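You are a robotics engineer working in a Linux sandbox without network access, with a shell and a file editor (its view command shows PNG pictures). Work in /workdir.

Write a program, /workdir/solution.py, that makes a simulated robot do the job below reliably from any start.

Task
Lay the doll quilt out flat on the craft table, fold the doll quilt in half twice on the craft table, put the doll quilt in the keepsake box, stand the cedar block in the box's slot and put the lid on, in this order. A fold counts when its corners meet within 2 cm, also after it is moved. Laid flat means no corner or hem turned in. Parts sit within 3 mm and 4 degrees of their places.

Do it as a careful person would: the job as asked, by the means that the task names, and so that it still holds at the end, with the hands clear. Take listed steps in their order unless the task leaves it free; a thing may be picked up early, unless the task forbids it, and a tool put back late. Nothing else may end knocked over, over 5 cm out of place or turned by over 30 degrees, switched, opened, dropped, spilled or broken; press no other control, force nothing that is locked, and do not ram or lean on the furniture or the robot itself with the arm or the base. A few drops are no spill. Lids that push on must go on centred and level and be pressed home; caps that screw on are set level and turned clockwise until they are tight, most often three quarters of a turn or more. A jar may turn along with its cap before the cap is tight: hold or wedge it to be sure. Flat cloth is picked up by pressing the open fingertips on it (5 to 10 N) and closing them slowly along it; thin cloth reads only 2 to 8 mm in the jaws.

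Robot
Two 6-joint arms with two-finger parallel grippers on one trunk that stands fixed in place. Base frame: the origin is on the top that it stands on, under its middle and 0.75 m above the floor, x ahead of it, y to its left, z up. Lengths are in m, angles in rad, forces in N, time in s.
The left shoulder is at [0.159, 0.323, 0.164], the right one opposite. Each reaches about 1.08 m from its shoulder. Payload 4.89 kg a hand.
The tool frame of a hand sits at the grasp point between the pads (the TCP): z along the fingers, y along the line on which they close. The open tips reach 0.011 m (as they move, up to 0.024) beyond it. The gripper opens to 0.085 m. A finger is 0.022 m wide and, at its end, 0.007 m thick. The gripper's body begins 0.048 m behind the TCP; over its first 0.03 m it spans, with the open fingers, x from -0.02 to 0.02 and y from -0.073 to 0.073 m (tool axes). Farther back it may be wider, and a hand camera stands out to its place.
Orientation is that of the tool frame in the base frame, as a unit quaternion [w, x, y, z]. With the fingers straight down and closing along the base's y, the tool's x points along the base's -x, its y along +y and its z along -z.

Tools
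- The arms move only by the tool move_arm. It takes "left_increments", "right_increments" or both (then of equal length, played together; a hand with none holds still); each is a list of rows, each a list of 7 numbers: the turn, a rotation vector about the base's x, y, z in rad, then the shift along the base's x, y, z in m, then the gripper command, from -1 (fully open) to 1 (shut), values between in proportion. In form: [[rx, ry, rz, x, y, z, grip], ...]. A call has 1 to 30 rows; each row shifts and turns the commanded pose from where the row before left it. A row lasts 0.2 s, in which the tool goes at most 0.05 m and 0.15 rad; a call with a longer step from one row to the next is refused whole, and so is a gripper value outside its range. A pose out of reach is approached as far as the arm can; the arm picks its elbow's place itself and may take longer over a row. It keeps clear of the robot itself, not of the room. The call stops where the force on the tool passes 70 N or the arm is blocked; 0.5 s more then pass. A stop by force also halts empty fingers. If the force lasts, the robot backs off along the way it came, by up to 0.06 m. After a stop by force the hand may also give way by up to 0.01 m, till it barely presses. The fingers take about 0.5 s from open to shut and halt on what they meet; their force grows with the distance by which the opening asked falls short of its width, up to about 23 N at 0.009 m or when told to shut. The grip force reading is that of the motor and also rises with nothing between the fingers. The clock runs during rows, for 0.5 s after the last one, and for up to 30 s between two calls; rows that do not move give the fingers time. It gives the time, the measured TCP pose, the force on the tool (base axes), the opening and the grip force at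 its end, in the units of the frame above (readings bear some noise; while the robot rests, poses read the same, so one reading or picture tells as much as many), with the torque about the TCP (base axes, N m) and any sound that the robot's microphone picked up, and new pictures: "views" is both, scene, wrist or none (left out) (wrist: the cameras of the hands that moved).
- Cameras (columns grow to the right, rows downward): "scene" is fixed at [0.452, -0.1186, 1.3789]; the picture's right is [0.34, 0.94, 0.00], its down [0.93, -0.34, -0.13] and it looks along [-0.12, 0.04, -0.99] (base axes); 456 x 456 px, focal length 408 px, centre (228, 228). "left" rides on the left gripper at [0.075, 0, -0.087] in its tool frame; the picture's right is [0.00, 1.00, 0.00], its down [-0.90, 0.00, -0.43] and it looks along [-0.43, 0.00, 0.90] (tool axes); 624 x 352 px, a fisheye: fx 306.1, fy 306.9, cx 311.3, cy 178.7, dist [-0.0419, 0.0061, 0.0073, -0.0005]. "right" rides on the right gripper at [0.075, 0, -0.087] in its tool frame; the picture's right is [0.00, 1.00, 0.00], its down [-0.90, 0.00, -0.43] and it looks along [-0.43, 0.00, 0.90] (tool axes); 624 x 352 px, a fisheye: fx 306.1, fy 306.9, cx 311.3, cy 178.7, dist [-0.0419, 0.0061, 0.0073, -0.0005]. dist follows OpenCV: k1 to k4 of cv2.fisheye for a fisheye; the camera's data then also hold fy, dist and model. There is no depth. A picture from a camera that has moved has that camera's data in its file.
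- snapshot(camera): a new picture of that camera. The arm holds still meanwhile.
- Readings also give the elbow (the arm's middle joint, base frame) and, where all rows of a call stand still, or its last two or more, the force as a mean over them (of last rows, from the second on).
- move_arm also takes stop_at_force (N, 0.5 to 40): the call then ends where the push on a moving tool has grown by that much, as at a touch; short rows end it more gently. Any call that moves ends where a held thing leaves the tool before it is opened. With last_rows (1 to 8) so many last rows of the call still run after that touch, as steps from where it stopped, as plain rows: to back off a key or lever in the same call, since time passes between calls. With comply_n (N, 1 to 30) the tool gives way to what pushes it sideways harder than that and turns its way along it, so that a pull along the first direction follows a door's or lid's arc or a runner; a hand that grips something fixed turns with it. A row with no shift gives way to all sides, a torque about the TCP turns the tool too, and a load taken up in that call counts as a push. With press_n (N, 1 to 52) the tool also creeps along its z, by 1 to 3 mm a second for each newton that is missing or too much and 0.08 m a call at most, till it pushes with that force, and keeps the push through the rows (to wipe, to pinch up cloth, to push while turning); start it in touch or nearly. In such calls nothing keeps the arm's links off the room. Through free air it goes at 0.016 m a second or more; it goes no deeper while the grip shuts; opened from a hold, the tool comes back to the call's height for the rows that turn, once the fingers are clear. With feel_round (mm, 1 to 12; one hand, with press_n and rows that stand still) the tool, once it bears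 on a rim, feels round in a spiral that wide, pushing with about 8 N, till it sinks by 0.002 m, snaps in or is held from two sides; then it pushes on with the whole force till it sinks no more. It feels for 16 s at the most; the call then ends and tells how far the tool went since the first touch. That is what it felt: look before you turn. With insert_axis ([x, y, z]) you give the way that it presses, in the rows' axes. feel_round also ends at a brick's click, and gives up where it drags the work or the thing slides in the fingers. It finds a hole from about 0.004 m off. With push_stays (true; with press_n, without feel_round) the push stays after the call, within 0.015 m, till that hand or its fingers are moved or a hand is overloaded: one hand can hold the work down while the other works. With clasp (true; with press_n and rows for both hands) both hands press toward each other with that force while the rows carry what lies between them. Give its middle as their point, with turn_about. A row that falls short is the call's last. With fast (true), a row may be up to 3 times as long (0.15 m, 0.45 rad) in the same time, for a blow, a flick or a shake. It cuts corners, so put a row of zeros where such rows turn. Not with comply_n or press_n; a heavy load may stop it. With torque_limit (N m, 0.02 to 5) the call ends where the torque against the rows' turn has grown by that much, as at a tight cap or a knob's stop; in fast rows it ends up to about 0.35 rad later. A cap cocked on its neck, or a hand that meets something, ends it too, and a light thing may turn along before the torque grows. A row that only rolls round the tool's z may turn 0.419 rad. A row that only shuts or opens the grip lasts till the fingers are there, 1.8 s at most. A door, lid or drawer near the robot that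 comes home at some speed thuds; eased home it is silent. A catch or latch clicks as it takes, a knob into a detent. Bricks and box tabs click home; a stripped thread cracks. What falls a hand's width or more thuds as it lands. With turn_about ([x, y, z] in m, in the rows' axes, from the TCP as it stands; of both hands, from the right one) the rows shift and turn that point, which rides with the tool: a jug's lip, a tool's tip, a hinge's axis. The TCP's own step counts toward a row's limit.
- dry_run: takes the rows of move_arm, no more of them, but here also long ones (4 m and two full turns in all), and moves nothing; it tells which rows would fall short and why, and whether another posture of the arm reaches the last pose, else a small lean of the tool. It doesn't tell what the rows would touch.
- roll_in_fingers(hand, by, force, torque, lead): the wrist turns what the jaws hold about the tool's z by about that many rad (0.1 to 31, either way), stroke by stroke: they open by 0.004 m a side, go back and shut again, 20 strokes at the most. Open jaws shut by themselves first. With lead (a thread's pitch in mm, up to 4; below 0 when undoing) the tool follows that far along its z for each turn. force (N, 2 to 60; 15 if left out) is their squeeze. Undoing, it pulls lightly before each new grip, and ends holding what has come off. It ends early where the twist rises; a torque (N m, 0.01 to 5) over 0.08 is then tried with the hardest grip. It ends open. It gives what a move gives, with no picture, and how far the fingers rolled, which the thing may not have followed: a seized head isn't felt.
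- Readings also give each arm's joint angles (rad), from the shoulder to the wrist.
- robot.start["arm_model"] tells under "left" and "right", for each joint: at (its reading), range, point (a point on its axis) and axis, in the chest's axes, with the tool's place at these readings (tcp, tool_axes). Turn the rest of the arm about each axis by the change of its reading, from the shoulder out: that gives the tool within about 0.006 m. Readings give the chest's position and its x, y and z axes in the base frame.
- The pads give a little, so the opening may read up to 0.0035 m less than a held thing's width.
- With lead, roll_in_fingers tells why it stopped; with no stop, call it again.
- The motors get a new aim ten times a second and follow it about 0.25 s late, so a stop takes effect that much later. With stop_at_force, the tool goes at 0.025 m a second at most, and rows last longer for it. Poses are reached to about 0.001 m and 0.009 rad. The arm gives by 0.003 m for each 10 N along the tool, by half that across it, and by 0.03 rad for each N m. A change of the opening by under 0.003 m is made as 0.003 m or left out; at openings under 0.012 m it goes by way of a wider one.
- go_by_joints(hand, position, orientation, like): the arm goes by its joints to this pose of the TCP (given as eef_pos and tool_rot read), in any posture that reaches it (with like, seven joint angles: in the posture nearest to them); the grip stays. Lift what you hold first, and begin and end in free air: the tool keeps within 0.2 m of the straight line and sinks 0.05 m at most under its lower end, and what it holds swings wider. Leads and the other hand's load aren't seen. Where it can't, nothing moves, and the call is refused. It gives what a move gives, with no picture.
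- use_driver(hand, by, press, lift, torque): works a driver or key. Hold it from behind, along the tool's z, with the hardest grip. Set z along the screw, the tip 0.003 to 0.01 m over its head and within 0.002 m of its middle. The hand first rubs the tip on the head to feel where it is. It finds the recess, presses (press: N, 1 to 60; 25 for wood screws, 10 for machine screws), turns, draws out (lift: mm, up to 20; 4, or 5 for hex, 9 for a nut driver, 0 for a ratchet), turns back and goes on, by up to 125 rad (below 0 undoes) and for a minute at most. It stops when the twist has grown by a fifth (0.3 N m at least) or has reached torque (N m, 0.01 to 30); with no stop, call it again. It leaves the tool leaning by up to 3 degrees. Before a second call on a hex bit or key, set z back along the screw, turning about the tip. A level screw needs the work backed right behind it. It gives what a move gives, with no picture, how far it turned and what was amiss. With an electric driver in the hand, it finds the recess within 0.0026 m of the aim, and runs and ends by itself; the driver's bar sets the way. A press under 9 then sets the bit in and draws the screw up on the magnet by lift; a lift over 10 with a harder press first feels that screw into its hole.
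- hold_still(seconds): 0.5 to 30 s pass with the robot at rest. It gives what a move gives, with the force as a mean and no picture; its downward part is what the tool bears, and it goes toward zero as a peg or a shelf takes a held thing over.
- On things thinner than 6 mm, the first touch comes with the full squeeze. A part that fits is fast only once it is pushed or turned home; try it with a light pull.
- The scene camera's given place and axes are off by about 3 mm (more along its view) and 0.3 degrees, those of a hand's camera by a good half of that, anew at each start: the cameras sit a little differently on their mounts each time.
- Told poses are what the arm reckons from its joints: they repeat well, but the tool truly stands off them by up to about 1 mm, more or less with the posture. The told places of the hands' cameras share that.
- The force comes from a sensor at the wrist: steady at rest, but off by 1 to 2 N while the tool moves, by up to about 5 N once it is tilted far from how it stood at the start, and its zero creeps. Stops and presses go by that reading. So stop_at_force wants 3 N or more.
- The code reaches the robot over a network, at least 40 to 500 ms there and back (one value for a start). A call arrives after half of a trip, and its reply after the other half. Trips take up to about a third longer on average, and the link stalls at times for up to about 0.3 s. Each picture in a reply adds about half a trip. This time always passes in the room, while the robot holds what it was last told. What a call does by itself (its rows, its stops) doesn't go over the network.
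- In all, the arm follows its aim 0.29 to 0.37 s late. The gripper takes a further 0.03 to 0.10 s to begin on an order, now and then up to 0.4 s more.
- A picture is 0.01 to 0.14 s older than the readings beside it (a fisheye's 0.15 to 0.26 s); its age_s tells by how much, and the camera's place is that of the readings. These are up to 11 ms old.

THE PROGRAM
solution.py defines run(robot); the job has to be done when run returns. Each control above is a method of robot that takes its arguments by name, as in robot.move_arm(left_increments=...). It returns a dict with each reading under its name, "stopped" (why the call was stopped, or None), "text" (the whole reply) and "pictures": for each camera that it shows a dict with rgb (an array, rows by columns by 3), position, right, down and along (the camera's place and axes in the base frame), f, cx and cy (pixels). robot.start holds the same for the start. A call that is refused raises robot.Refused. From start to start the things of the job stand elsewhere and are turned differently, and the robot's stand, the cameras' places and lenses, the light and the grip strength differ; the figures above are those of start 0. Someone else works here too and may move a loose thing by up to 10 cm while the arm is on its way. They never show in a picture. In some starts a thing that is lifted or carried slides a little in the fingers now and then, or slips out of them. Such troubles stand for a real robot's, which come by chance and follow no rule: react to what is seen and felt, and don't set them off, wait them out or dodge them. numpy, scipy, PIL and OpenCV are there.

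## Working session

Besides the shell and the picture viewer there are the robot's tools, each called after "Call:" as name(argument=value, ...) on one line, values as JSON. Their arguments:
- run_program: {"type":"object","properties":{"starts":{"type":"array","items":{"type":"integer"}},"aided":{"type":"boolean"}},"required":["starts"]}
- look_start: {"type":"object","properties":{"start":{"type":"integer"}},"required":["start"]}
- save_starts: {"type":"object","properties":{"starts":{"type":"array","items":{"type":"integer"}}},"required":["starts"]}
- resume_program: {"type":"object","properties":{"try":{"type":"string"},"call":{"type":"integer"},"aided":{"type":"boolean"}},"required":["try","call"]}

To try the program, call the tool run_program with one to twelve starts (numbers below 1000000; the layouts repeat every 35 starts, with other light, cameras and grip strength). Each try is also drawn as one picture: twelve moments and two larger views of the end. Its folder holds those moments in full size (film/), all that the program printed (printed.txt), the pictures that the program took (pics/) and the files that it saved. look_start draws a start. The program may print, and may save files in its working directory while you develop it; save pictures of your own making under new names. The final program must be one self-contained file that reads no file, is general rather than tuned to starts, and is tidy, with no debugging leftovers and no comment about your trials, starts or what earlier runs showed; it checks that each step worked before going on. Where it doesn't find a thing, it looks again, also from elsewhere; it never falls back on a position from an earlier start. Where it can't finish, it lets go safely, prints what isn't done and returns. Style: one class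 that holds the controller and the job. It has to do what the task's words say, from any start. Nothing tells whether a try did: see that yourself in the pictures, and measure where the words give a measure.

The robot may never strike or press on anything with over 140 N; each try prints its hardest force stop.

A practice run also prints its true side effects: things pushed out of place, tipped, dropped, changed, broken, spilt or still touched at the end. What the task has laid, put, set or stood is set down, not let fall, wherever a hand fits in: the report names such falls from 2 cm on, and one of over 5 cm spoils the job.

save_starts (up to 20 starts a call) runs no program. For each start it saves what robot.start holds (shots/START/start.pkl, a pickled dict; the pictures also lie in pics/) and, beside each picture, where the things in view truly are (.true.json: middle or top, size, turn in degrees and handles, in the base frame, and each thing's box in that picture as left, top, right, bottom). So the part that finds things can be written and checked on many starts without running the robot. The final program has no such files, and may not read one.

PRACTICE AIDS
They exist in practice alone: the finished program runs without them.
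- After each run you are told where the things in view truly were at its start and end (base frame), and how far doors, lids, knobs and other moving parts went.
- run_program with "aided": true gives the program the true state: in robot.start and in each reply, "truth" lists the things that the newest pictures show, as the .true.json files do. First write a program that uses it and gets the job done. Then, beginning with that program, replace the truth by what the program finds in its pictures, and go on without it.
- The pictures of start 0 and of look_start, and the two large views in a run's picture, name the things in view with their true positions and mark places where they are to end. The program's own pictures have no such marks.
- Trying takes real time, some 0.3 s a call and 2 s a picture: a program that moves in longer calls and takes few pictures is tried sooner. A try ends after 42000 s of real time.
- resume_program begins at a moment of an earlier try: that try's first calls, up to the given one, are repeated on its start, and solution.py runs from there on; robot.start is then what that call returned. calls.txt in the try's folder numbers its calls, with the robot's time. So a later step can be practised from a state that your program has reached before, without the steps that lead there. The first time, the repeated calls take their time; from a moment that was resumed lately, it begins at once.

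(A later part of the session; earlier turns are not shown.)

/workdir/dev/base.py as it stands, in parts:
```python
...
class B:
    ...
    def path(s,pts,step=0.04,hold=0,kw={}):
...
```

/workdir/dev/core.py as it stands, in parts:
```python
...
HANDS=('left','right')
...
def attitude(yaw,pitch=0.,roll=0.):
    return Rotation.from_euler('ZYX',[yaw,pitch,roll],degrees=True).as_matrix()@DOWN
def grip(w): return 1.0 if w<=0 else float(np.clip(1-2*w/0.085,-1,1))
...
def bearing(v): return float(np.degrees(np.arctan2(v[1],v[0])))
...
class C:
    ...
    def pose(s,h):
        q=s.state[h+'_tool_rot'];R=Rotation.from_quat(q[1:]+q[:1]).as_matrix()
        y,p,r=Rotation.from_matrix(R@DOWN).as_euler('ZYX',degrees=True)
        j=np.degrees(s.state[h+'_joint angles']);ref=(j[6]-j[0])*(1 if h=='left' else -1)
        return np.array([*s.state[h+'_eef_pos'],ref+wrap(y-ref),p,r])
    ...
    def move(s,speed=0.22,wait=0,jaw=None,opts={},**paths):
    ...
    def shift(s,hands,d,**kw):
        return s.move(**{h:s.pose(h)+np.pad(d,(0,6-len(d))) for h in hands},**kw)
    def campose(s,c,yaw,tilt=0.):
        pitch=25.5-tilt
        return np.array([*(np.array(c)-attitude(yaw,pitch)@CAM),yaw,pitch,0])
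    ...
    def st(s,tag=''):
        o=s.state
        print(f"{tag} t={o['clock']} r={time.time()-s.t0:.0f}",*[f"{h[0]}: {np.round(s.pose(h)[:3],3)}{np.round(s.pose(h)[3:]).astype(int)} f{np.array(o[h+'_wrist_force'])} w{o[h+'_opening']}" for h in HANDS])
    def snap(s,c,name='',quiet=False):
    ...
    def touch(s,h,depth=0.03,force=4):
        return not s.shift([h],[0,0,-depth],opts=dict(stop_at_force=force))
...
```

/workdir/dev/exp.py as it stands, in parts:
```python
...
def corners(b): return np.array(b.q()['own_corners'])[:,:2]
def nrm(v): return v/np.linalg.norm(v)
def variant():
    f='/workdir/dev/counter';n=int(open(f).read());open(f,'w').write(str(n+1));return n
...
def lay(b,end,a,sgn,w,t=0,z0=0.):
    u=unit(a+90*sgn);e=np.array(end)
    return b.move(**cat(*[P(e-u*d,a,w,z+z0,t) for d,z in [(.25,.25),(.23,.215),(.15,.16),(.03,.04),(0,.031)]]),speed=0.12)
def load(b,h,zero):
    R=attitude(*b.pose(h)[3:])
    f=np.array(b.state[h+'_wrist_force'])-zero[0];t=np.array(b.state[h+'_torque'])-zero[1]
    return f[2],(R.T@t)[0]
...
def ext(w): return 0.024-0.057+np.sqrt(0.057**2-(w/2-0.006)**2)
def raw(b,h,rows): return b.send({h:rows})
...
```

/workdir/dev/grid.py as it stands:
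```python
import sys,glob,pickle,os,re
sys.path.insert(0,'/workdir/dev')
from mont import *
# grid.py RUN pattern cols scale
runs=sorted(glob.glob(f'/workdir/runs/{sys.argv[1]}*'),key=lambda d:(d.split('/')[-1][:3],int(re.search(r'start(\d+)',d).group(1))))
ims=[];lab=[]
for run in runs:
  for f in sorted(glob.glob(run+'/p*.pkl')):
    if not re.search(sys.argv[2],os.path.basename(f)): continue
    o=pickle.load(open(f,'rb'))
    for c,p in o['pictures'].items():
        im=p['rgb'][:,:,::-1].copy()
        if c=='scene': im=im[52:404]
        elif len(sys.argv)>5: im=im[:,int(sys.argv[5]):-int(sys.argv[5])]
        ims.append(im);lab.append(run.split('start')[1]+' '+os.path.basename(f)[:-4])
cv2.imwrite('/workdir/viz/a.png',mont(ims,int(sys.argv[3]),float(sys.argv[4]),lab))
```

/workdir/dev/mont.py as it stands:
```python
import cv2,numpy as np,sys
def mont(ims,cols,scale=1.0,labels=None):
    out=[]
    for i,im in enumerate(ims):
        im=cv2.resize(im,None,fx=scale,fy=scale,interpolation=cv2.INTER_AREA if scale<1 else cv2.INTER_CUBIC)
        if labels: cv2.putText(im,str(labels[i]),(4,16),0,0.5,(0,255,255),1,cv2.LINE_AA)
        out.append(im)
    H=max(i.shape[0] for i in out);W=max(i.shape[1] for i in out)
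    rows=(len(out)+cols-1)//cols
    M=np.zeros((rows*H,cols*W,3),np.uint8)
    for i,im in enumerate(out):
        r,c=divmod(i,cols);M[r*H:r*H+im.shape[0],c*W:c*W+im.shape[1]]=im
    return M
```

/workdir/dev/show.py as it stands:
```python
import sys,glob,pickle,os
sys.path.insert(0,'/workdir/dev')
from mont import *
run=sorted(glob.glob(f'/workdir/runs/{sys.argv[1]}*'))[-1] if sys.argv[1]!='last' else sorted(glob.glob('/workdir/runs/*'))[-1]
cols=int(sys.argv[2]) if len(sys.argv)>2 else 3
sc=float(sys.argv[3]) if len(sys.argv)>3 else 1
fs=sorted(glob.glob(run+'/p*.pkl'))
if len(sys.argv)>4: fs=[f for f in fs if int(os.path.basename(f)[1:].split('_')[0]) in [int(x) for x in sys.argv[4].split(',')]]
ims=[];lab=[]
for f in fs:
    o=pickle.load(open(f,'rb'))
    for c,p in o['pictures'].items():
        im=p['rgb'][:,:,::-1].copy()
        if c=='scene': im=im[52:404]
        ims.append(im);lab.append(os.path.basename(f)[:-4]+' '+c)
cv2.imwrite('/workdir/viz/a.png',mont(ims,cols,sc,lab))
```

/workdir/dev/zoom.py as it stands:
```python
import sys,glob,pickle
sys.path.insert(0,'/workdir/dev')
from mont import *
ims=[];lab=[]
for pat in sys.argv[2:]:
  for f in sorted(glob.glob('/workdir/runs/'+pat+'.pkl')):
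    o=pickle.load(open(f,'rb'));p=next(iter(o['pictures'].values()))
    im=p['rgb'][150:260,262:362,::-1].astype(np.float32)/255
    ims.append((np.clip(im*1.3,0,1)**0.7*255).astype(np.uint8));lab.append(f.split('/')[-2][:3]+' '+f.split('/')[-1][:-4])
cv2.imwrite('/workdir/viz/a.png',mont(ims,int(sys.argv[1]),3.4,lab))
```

View /workdir/viz/a.png

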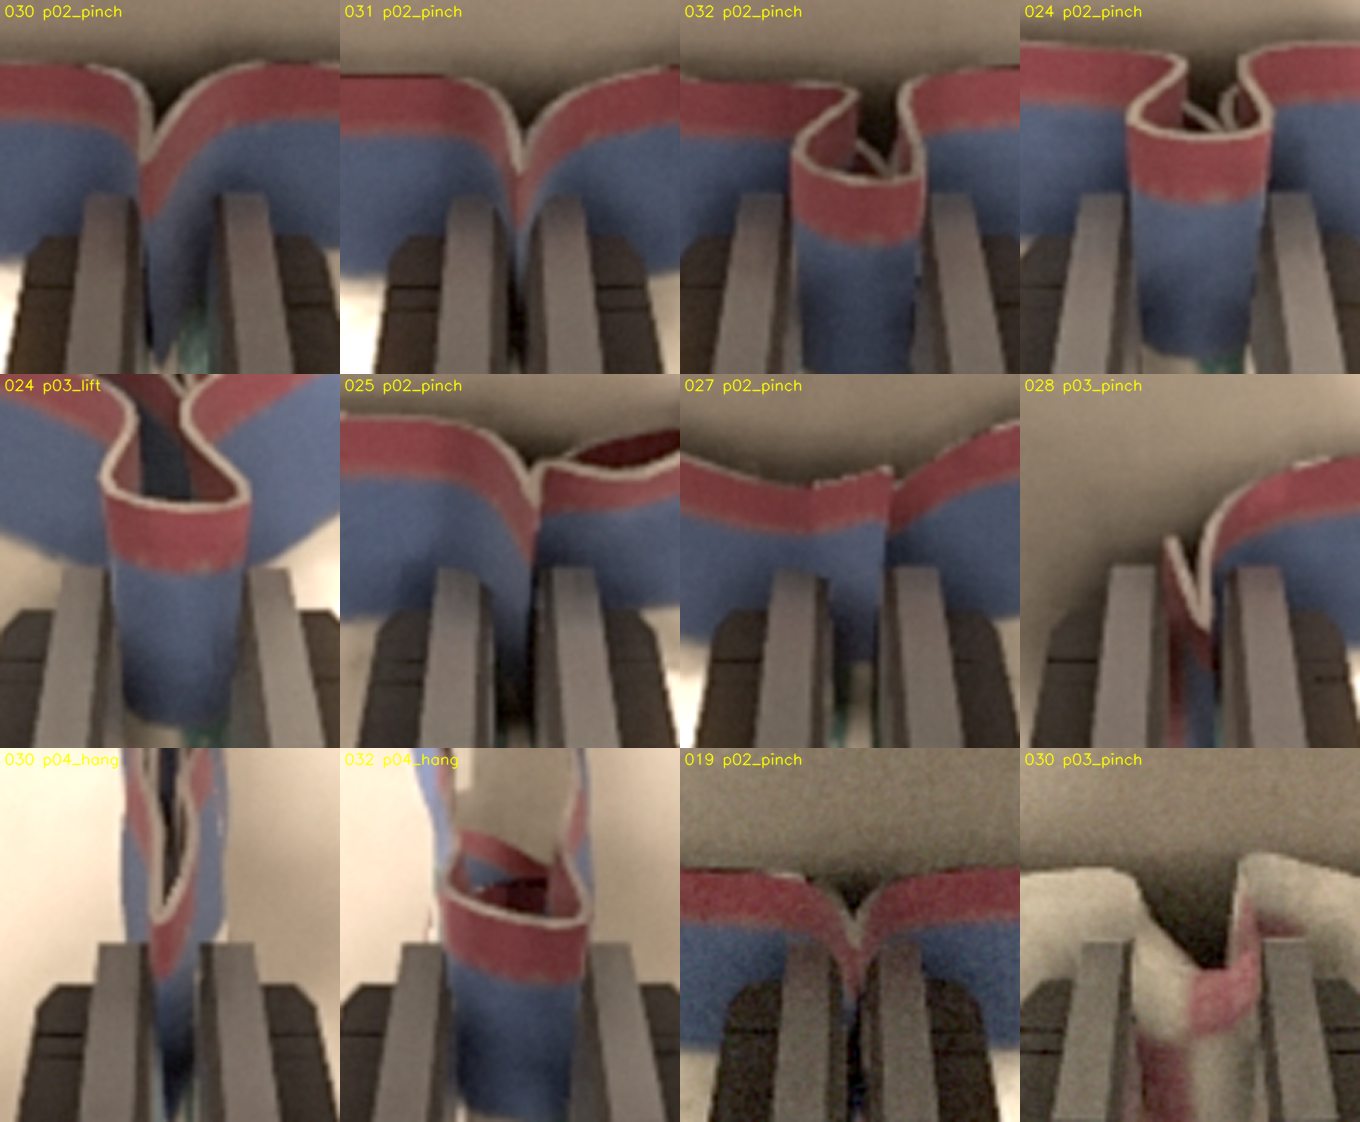

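```bash
cd /workdir && cat >> dev/exp.py <<'EOF'
def settle(b,h,zero,g,press,level=3):
    f,t=load(b,h,zero)
    raw(b,h,[[0,0,0,0,0,-0.0003*(press-f),g]]+[[0]*6+[g]]*2)
    for k in range(level+1):
        f,t=load(b,h,zero)
        if k==level or abs(t)<0.006*f: break
        ax=attitude(*b.pose(h)[3:])[:,0]
        raw(b,h,[[*(ax*np.clip(t/f,-.03,.03)*0.35),0,0,-0.0003*(press-f),g]]+[[0]*6+[g]]*2)
    return f
def gather(b,h,w,w1,step=0.004):
    ws=list(np.linspace(w,w1,int(round((w-w1)/step))+1))
    e=[ext(x) for x in ws];e+=[e[-1]]
    raw(b,h,[[0,0,0,0,0,e[i+1]-e[i]+1e-5,grip(x)] for i,x in enumerate(ws)])
def grab4(b,h,p,yaw,stages=((0.06,0.014),),press=10,end=4,snap=False):
    for k,(w,w1) in enumerate(stages):
        if k: b.shift([h],[0,0,0.005])
        b.move(**{h:[*p,ext(w)+(0.016 if k==0 else 0.008),yaw]},jaw=w,speed=0.15,wait=2)
        zero=np.array(b.state[h+'_wrist_force']),np.array(b.state[h+'_torque'])
        b.touch(h,0.04)
        settle(b,h,zero,grip(w),press)
        gather(b,h,w,w1);b.jaw[h]=w1
        print('gathered',b.state[h+'_opening'],end=' ')
        if snap: b.snap(h,'gath',True)
    f,t=load(b,h,zero);g=grip(w1)
    raw(b,h,[[0,0,0,0,0,0.0003*(f-end),g],[0]*6+[g],[0,0,0,0,0,1e-4,1],[0]*6+[1]]);b.jaw[h]=0
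    print('shut',round(load(b,h,zero)[0],1),b.state[h+'_opening'],end=' ')
    raw(b,h,[[0,0,0,0,0,0.003,1]]+[[0]*6+[1]]*1)
    print('up',b.state[h+'_opening'],end=' ')
EOF
echo 0 > dev/counter
cat > solution.py <<'EOF'
import sys;sys.path.insert(0,'/workdir/dev')
from exp import *
def run(robot):
    b=C(robot);b.snap('left','s',True)
    inset,V=[(0.02,dict(stages=((0.04,0.013),(0.04,0.013)))),(0.02,dict(stages=((0.06,0.013),),press=7)),(0.008,dict(stages=((0.06,0.013),))),(0.02,dict(stages=((0.085,0.013),))),(0.035,dict(stages=((0.06,0.013),)))][variant()];print(inset,V)
    c=corners(b);m=c.mean(0);u=nrm(c[1]+c[2]-c[0]-c[3]);v=np.array([u[1],-u[0]]);a=bearing(v)
    pl=m-v*inset
    b.move(left=[*pl,0.1,a-180],jaw=0.05)
    grab4(b,'left',pl,a-180,snap=True,**V);b.snap('left','pinch',True);print(np.round((corners(b)-c)@u*1000))
    b.shift(['left'],[0,0,0.09],speed=0.12);b.snap('left','lift',True);print(b.state['left_opening'],np.round((corners(b)-c)@u*1000))
EOF
```

```text
(no output)
```

Call:
resume_program(try="027_start31", call=94, aided=true)

```text
start 31: the program ran to its end; ended at 212 s after 19 calls; force stops 0; side effects: doll quilt is still touched; picture: runs/033_start31/film.png
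truly, at the start (base frame, m): doll quilt middle [0.408, 0.044, 0.021], its own corners [[0.422, 0.023, 0.001], [0.496, 0.139, 0.018], [0.42, 0.165, 0.001], [0.329, -0.071, 0.002]], 26% lying open; craft table top [0.29, 0.1, 0.0], turned 90.0 degrees; keepsake box top [0.452, -0.285, 0.006], turned -174.0 degrees; keepsake box middle [0.454, -0.303, 0.032], turned -174.0 degrees; cedar block middle [0.608, 0.41, 0.03], turned 37.0 degrees; keepsake box lid middle [0.354, 0.48, 0.022], turned -83.0 degrees; cedar block board middle [0.624, 0.384, 0.004], turned 94.0 degrees
truly, at the end (base frame, m): doll quilt middle [0.43, 0.094, 0.021], its own corners [[0.525, 0.221, 0.001], [0.349, 0.203, 0.001], [0.26, 0.172, 0.004], [0.6, 0.174, 0.001]], 45% lying open; craft table top [0.29, 0.1, 0.0], turned 90.0 degrees; keepsake box top [0.452, -0.285, 0.006], turned -174.0 degrees; keepsake box middle [0.454, -0.303, 0.032], turned -174.0 degrees; cedar block middle [0.608, 0.41, 0.03], turned 37.0 degrees; keepsake box lid middle [0.354, 0.48, 0.022], turned -83.0 degrees; cedar block board middle [0.624, 0.384, 0.004], turned 94.0 degrees
0.02 {'stages': ((0.04, 0.013), (0.04, 0.013))}
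gathered 0.0135 gathered 0.0124 shut 6.5 0.0051 up 0.0024 [ 33. -37. -22.  17.]
0.0024 [  85. -107.  -20.   17.]
```

Call:
resume_program(try="027_start31", call=94, aided=true)

```text
start 31: the program ran to its end; ended at 200 s after 13 calls; force stops 0; side effects: doll quilt is still touched; picture: runs/034_start31/film.png
truly, at the start (base frame, m): doll quilt middle [0.408, 0.044, 0.021], its own corners [[0.422, 0.023, 0.001], [0.496, 0.139, 0.018], [0.42, 0.165, 0.001], [0.329, -0.071, 0.002]], 26% lying open; craft table top [0.29, 0.1, 0.0], turned 90.0 degrees; keepsake box top [0.452, -0.285, 0.006], turned -174.0 degrees; keepsake box middle [0.454, -0.303, 0.032], turned -174.0 degrees; cedar block middle [0.608, 0.41, 0.03], turned 37.0 degrees; keepsake box lid middle [0.354, 0.48, 0.022], turned -83.0 degrees; cedar block board middle [0.624, 0.384, 0.004], turned 94.0 degrees
truly, at the end (base frame, m): doll quilt middle [0.425, 0.088, 0.03], its own corners [[0.526, 0.202, 0.002], [0.317, 0.188, 0.003], [0.313, 0.187, 0.002], [0.529, 0.197, 0.001]], 37% lying open; craft table top [0.29, 0.1, 0.0], turned 90.0 degrees; keepsake box top [0.452, -0.285, 0.006], turned -174.0 degrees; keepsake box middle [0.454, -0.303, 0.032], turned -174.0 degrees; cedar block middle [0.608, 0.41, 0.03], turned 37.0 degrees; keepsake box lid middle [0.354, 0.48, 0.022], turned -83.0 degrees; cedar block board middle [0.624, 0.384, 0.004], turned 94.0 degrees
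0.02 {'stages': ((0.06, 0.013),), 'press': 7}
gathered 0.0143 shut 9.7 0.0089 up 0.0081 [ 25. -22. -21.  24.]
0.0057 [ 84. -75. -73.  88.]
```

Call:
resume_program(try="027_start31", call=94, aided=true)

```text
start 31: the program ran to its end; ended at 203 s after 14 calls; force stops 0; side effects: doll quilt is still touched; picture: runs/035_start31/film.png
truly, at the start (base frame, m): doll quilt middle [0.408, 0.044, 0.021], its own corners [[0.422, 0.023, 0.001], [0.496, 0.139, 0.018], [0.42, 0.165, 0.001], [0.329, -0.071, 0.002]], 26% lying open; craft table top [0.29, 0.1, 0.0], turned 90.0 degrees; keepsake box top [0.452, -0.285, 0.006], turned -174.0 degrees; keepsake box middle [0.454, -0.303, 0.032], turned -174.0 degrees; cedar block middle [0.608, 0.41, 0.03], turned 37.0 degrees; keepsake box lid middle [0.354, 0.48, 0.022], turned -83.0 degrees; cedar block board middle [0.624, 0.384, 0.004], turned 94.0 degrees
truly, at the end (base frame, m): doll quilt middle [0.425, 0.09, 0.029], its own corners [[0.524, 0.207, 0.003], [0.316, 0.189, 0.003], [0.311, 0.188, 0.002], [0.529, 0.202, 0.001]], 37% lying open; craft table top [0.29, 0.1, 0.0], turned 90.0 degrees; keepsake box top [0.452, -0.285, 0.006], turned -174.0 degrees; keepsake box middle [0.454, -0.303, 0.032], turned -174.0 degrees; cedar block middle [0.608, 0.41, 0.03], turned 37.0 degrees; keepsake box lid middle [0.354, 0.48, 0.022], turned -83.0 degrees; cedar block board middle [0.624, 0.384, 0.004], turned 94.0 degrees
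0.008 {'stages': ((0.06, 0.013),)}
gathered 0.0151 shut 12.5 0.0097 up 0.0084 [ 23. -24. -23.  22.]
0.0051 [ 86. -74. -71.  88.]
```

Call:
resume_program(try="027_start31", call=94, aided=true)

```text
start 31: the program ran to its end; ended at 206 s after 14 calls; force stops 0; side effects: doll quilt is still touched; picture: runs/036_start31/film.png
truly, at the start (base frame, m): doll quilt middle [0.408, 0.044, 0.021], its own corners [[0.422, 0.023, 0.001], [0.496, 0.139, 0.018], [0.42, 0.165, 0.001], [0.329, -0.071, 0.002]], 26% lying open; craft table top [0.29, 0.1, 0.0], turned 90.0 degrees; keepsake box top [0.452, -0.285, 0.006], turned -174.0 degrees; keepsake box middle [0.454, -0.303, 0.032], turned -174.0 degrees; cedar block middle [0.608, 0.41, 0.03], turned 37.0 degrees; keepsake box lid middle [0.354, 0.48, 0.022], turned -83.0 degrees; cedar block board middle [0.624, 0.384, 0.004], turned 94.0 degrees
truly, at the end (base frame, m): doll quilt middle [0.429, 0.093, 0.036], its own corners [[0.5, 0.216, 0.001], [0.348, 0.196, 0.004], [0.345, 0.196, 0.003], [0.522, 0.203, 0.001]], 35% lying open; craft table top [0.29, 0.1, 0.0], turned 90.0 degrees; keepsake box top [0.452, -0.285, 0.006], turned -174.0 degrees; keepsake box middle [0.454, -0.303, 0.032], turned -174.0 degrees; cedar block middle [0.608, 0.41, 0.03], turned 37.0 degrees; keepsake box lid middle [0.354, 0.48, 0.022], turned -83.0 degrees; cedar block board middle [0.624, 0.384, 0.004], turned 94.0 degrees
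0.02 {'stages': ((0.085, 0.013),)}
gathered 0.0132 shut 6.5 0.0057 up 0.0057 [ 52. -48. -47.  43.]
0.0057 [ 110. -106. -105.   95.]
```

Call:
resume_program(try="027_start31", call=94, aided=true)

```text
start 31: the program ran to its end; ended at 207 s after 15 calls; force stops 0; side effects: doll quilt is still touched; picture: runs/037_start31/film.png
truly, at the start (base frame, m): doll quilt middle [0.408, 0.044, 0.021], its own corners [[0.422, 0.023, 0.001], [0.496, 0.139, 0.018], [0.42, 0.165, 0.001], [0.329, -0.071, 0.002]], 26% lying open; craft table top [0.29, 0.1, 0.0], turned 90.0 degrees; keepsake box top [0.452, -0.285, 0.006], turned -174.0 degrees; keepsake box middle [0.454, -0.303, 0.032], turned -174.0 degrees; cedar block middle [0.608, 0.41, 0.03], turned 37.0 degrees; keepsake box lid middle [0.354, 0.48, 0.022], turned -83.0 degrees; cedar block board middle [0.624, 0.384, 0.004], turned 94.0 degrees
truly, at the end (base frame, m): doll quilt middle [0.426, 0.086, 0.034], its own corners [[0.516, 0.208, 0.001], [0.32, 0.179, 0.003], [0.315, 0.179, 0.002], [0.535, 0.193, 0.001]], 35% lying open; craft table top [0.29, 0.1, 0.0], turned 90.0 degrees; keepsake box top [0.452, -0.285, 0.006], turned -174.0 degrees; keepsake box middle [0.454, -0.303, 0.032], turned -174.0 degrees; cedar block middle [0.608, 0.41, 0.03], turned 37.0 degrees; keepsake box lid middle [0.354, 0.48, 0.022], turned -83.0 degrees; cedar block board middle [0.624, 0.384, 0.004], turned 94.0 degrees
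0.035 {'stages': ((0.06, 0.013),)}
gathered 0.0149 shut 7.3 0.01 up 0.0043 [ 38. -26. -26.  31.]
0.0043 [ 94. -78. -75.  82.]
```

```bash
cd /workdir && sed -i 's/3.4,lab/2.3,lab/' dev/zoom.py && python dev/zoom.py 6 '03[3-7]*/p0[2-9]*'
```

```text
(no output)
```

View /workdir/viz/a.png

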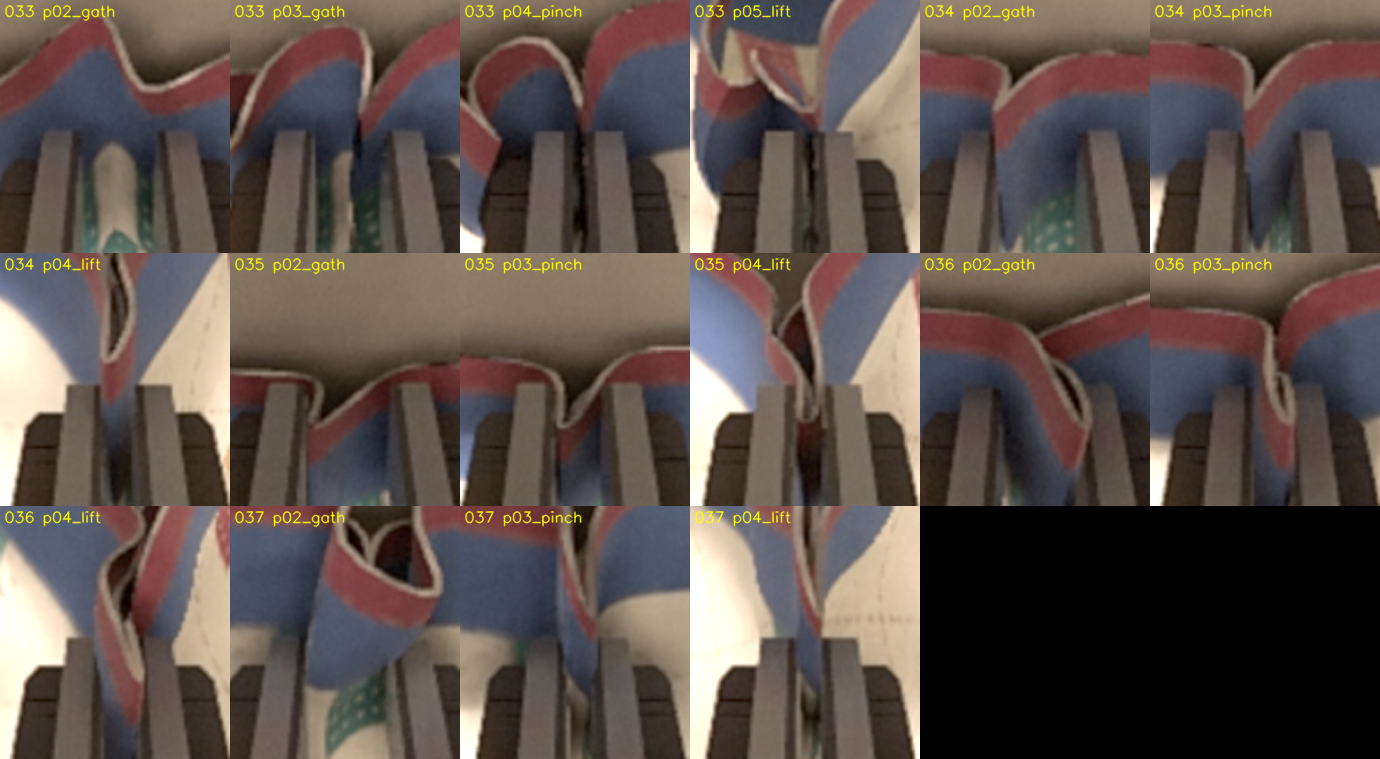

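```bash
cd /workdir
cat > solution.py <<'EOF'
import sys;sys.path.insert(0,'/workdir/dev')
from exp import *
def run(robot):
    b=C(robot);b.snap('left','s',True)
    c=corners(b);m=c.mean(0);u=nrm(c[1]+c[2]-c[0]-c[3]);v=np.array([u[1],-u[0]]);a=bearing(v)
    pl=m-v*0.018;pr=m-v*0.162
    b.move(left=[*pl,0.1,a-180],right=[*pr,0.1,a],jaw=0.06)
    for h,p,y in ('left',pl,a-180),('right',pr,a):
        grab4(b,h,p,y,press=8);b.snap(h,'pinch',True);print(np.round((corners(b)-c)@u*1000))
    b.move(left=[*pl,0.06,a-180],right=[*pr,0.06,a])
    b.move(left=b.pose('left')+[*(v*0.02),0,0,0,0],opts=dict(stop_at_force=3))
    b.shift(HANDS,[0,0,0.19],speed=0.12);b.st();b.snap('left','hang')
    w=np.linalg.norm((b.pose('left')-b.pose('right'))[:2])/2
    lay(b,[0.35,0.06],90,1,w,z0=0.002);b.st()
    b.snap('left','down')
    b.shift(HANDS,[0,0,0],jaw=0.025,wait=2);b.snap('left','open')
    b.shift(HANDS,[-0.035,0,0.012],speed=0.08)
    b.snap('left','swept');b.snap('right','swept',True)
    b.shift(HANDS,[0,0,0.1])
    b.move(right=[0.4,-0.35,0.3,90],jaw=0.085)
    b.move(left=b.campose([0.45,0.06,0.3],0),jaw=0.085)
    b.snap('left','fold2')
EOF
```

```text
(no output)
```

Call:
resume_program(try="027_start31", call=94, aided=true)

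```text
start 31: the program ran to its end; ended at 237 s after 33 calls; force stops 0; side effects: none; picture: runs/038_start31/film.png
truly, at the start (base frame, m): doll quilt middle [0.408, 0.044, 0.021], its own corners [[0.422, 0.023, 0.001], [0.496, 0.139, 0.018], [0.42, 0.165, 0.001], [0.329, -0.071, 0.002]], 26% lying open; craft table top [0.29, 0.1, 0.0], turned 90.0 degrees; keepsake box top [0.452, -0.285, 0.006], turned -174.0 degrees; keepsake box middle [0.454, -0.303, 0.032], turned -174.0 degrees; cedar block middle [0.608, 0.41, 0.03], turned 37.0 degrees; keepsake box lid middle [0.354, 0.48, 0.022], turned -83.0 degrees; cedar block board middle [0.624, 0.384, 0.004], turned 94.0 degrees
truly, at the end (base frame, m): doll quilt middle [0.422, 0.062, 0.003], its own corners [[0.518, 0.139, 0.006], [0.503, 0.155, 0.001], [0.516, 0.153, 0.001], [0.521, 0.14, 0.004]], 27% lying open; craft table top [0.29, 0.1, 0.0], turned 90.0 degrees; keepsake box top [0.452, -0.285, 0.006], turned -174.0 degrees; keepsake box middle [0.454, -0.303, 0.032], turned -174.0 degrees; cedar block middle [0.608, 0.41, 0.03], turned 37.0 degrees; keepsake box lid middle [0.354, 0.48, 0.022], turned -83.0 degrees; cedar block board middle [0.624, 0.384, 0.004], turned 94.0 degrees
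gathered 0.0173 shut 7.3 0.0051 up 0.0051 [ 23. -23. -23.  22.]
gathered 0.0159 shut 5.1 0.0135 up 0.0135 [ 20. -22. -21.  21.]
 t=217.8 r=156 l: [0.427 0.142 0.25 ][-90   0   0] f[ 0.  -2.  -0.1] w0.0051 r: [ 0.426 -0.005  0.25 ][90  0  0] f[ 0.5  2.2 -0.9] w0.0135
4 hang left [[0.433, 0.146, 0.061], [0.414, 0.159, 0.062], [0.415, 0.157, 0.054], [0.431, 0.146, 0.052]] 0.06 0.245 {}
 t=224.0 r=182 l: [0.35  0.134 0.035][-90   0   0] f[ 1.6 -0.5  5.4] w0.0059 r: [ 0.35  -0.014  0.033][90  0  0] f[-0.3  0.8  0. ] w0.0135
5 down left [[0.52, 0.14, 0.006], [0.503, 0.156, 0.001], [0.516, 0.155, 0.001], [0.522, 0.142, 0.004]] 0.25 0.029 {}
6 open left [[0.519, 0.141, 0.006], [0.503, 0.157, 0.001], [0.515, 0.155, 0.001], [0.521, 0.142, 0.004]] 0.25 0.027 {}
7 swept left [[0.518, 0.139, 0.006], [0.503, 0.155, 0.001], [0.516, 0.153, 0.001], [0.521, 0.14, 0.004]] 0.27 0.018 {}
9 fold2 left [[0.518, 0.139, 0.006], [0.503, 0.155, 0.001], [0.516, 0.153, 0.001], [0.521, 0.14, 0.004]] 0.27 0.018 {}
```

```bash
cd /workdir && python dev/show.py last 3 0.7 4,5,6,7,8,9; tail -2 runs/038*/calls.txt
```

```text
126 236.6 s move_arm
127 236.8 s snapshot
```

View /workdir/viz/a.png

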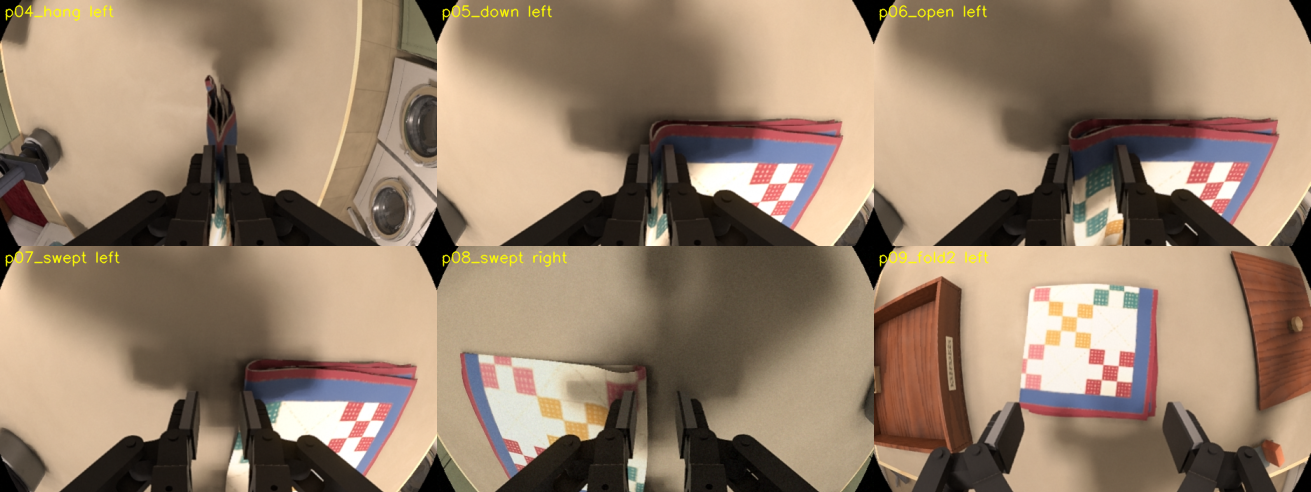

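```bash
cd /workdir
echo 0 > dev/counter
python - <<'EOF'
s=open('solution.py').read()
s=s.replace("    for h,p,y in ('left',pl,a-180),('right',pr,a):\n        grab4(b,h,p,y,press=8)","    k=variant();W=dict(left=0.06,right=[0.048,0.052][k]);order=[('left',pl,a-180),('right',pr,a)][::[1,-1][k]]\n    for h,p,y in order:\n        grab4(b,h,p,y,((W[h],0.013),),press=8)")
s=s.replace("b.snap('left','open')","").replace("b.snap('left','swept');b.snap('right','swept',True)","pass").replace(";\n","\n")
open('solution.py','w').write(s)
EOF
```

```text
(no output)
```

Call:
resume_program(try="027_start31", call=94, aided=true)

```text
start 31: the program ran to its end; ended at 243 s after 31 calls; force stops 0; side effects: none; picture: runs/039_start31/film.png
truly, at the start (base frame, m): doll quilt middle [0.408, 0.044, 0.021], its own corners [[0.422, 0.023, 0.001], [0.496, 0.139, 0.018], [0.42, 0.165, 0.001], [0.329, -0.071, 0.002]], 26% lying open; craft table top [0.29, 0.1, 0.0], turned 90.0 degrees; keepsake box top [0.452, -0.285, 0.006], turned -174.0 degrees; keepsake box middle [0.454, -0.303, 0.032], turned -174.0 degrees; cedar block middle [0.608, 0.41, 0.03], turned 37.0 degrees; keepsake box lid middle [0.354, 0.48, 0.022], turned -83.0 degrees; cedar block board middle [0.624, 0.384, 0.004], turned 94.0 degrees
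truly, at the end (base frame, m): doll quilt middle [0.424, 0.068, 0.005], its own corners [[0.504, 0.167, 0.008], [0.475, 0.153, 0.001], [0.51, 0.153, 0.001], [0.512, 0.161, 0.007]], 27% lying open; craft table top [0.29, 0.1, 0.0], turned 90.0 degrees; keepsake box top [0.452, -0.285, 0.006], turned -174.0 degrees; keepsake box middle [0.454, -0.303, 0.032], turned -174.0 degrees; cedar block middle [0.608, 0.41, 0.03], turned 37.0 degrees; keepsake box lid middle [0.354, 0.48, 0.022], turned -83.0 degrees; cedar block board middle [0.624, 0.384, 0.004], turned 94.0 degrees
gathered 0.0149 shut 8.0 0.01 up 0.0097 [ 23. -22. -21.  22.]
gathered 0.0132 shut 4.3 0.0067 up 0.0067 [ 23. -21. -21.  23.]
 t=224.8 r=145 l: [0.427 0.143 0.249][-90   0   0] f[-0.3 -1.7 -0.3] w0.0051 r: [ 0.428 -0.004  0.249][90  0  0] f[ 0.   0.6 -0.4] w0.0067
4 hang left [[0.418, 0.168, 0.066], [0.409, 0.162, 0.062], [0.409, 0.158, 0.054], [0.419, 0.161, 0.053]] 0.06 0.245 {}
 t=230.9 r=169 l: [0.35  0.133 0.036][-90   0   0] f[ 2.4 -1.4  8.7] w0.0067 r: [ 0.35  -0.014  0.033][90  0  0] f[ 0.4  0.9 -0.1] w0.0067
5 down left [[0.506, 0.167, 0.007], [0.477, 0.152, 0.001], [0.512, 0.152, 0.001], [0.514, 0.16, 0.006]] 0.25 0.032 {}
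6 fold2 left [[0.504, 0.167, 0.008], [0.475, 0.153, 0.001], [0.51, 0.153, 0.001], [0.512, 0.161, 0.007]] 0.27 0.026 {}
```

Call:
resume_program(try="027_start31", call=94, aided=true)

```text
start 31: the program ran to its end; ended at 243 s after 32 calls; force stops 0; side effects: none; picture: runs/040_start31/film.png
truly, at the start (base frame, m): doll quilt middle [0.408, 0.044, 0.021], its own corners [[0.422, 0.023, 0.001], [0.496, 0.139, 0.018], [0.42, 0.165, 0.001], [0.329, -0.071, 0.002]], 26% lying open; craft table top [0.29, 0.1, 0.0], turned 90.0 degrees; keepsake box top [0.452, -0.285, 0.006], turned -174.0 degrees; keepsake box middle [0.454, -0.303, 0.032], turned -174.0 degrees; cedar block middle [0.608, 0.41, 0.03], turned 37.0 degrees; keepsake box lid middle [0.354, 0.48, 0.022], turned -83.0 degrees; cedar block board middle [0.624, 0.384, 0.004], turned 94.0 degrees
truly, at the end (base frame, m): doll quilt middle [0.438, 0.033, 0.011], its own corners [[0.505, 0.158, 0.001], [0.511, 0.137, 0.001], [0.536, 0.039, 0.001], [0.567, 0.01, 0.012]], 32% lying open; craft table top [0.29, 0.1, 0.0], turned 90.0 degrees; keepsake box top [0.452, -0.285, 0.006], turned -174.0 degrees; keepsake box middle [0.454, -0.303, 0.032], turned -174.0 degrees; cedar block middle [0.608, 0.41, 0.03], turned 37.0 degrees; keepsake box lid middle [0.354, 0.48, 0.022], turned -83.0 degrees; cedar block board middle [0.624, 0.384, 0.004], turned 94.0 degrees
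gathered 0.0132 shut 6.1 0.0051 up 0.0051 [ 4. -4. -4.  4.]
gathered 0.0157 shut 4.4 0.0143 up 0.0143 [ 27. -25. -24.  24.]
 t=223.2 r=192 l: [0.426 0.144 0.249][-90   0   0] f[-0.7 -0.7  0.2] w0.0143 r: [ 0.427 -0.006  0.25 ][90  0  0] f[-0.7  1.   0. ] w0.0051
4 hang left [[0.418, 0.166, 0.076], [0.43, 0.151, 0.062], [0.394, 0.049, 0.001], [0.453, 0.016, 0.001]] 0.09 0.246 {}
 t=230.0 r=227 l: [0.35  0.135 0.033][-90   0   0] f[0.2 0.3 1.2] w0.0143 r: [ 0.353 -0.015  0.037][90  0 -1] f[2.2 0.5 9.5] w0.0049
5 down left [[0.506, 0.161, 0.001], [0.512, 0.138, 0.001], [0.536, 0.039, 0.001], [0.569, 0.007, 0.011]] 0.29 0.042 {}
6 fold2 left [[0.505, 0.158, 0.001], [0.511, 0.137, 0.001], [0.536, 0.039, 0.001], [0.567, 0.01, 0.012]] 0.32 0.043 {}
```

```bash
cd /workdir && python dev/grid.py '0[34][90]' 'p0[2346]' 4 0.55; tail -1 runs/039*/calls.txt runs/040*/calls.txt
```

```text
tail: option used in invalid context -- 1
```

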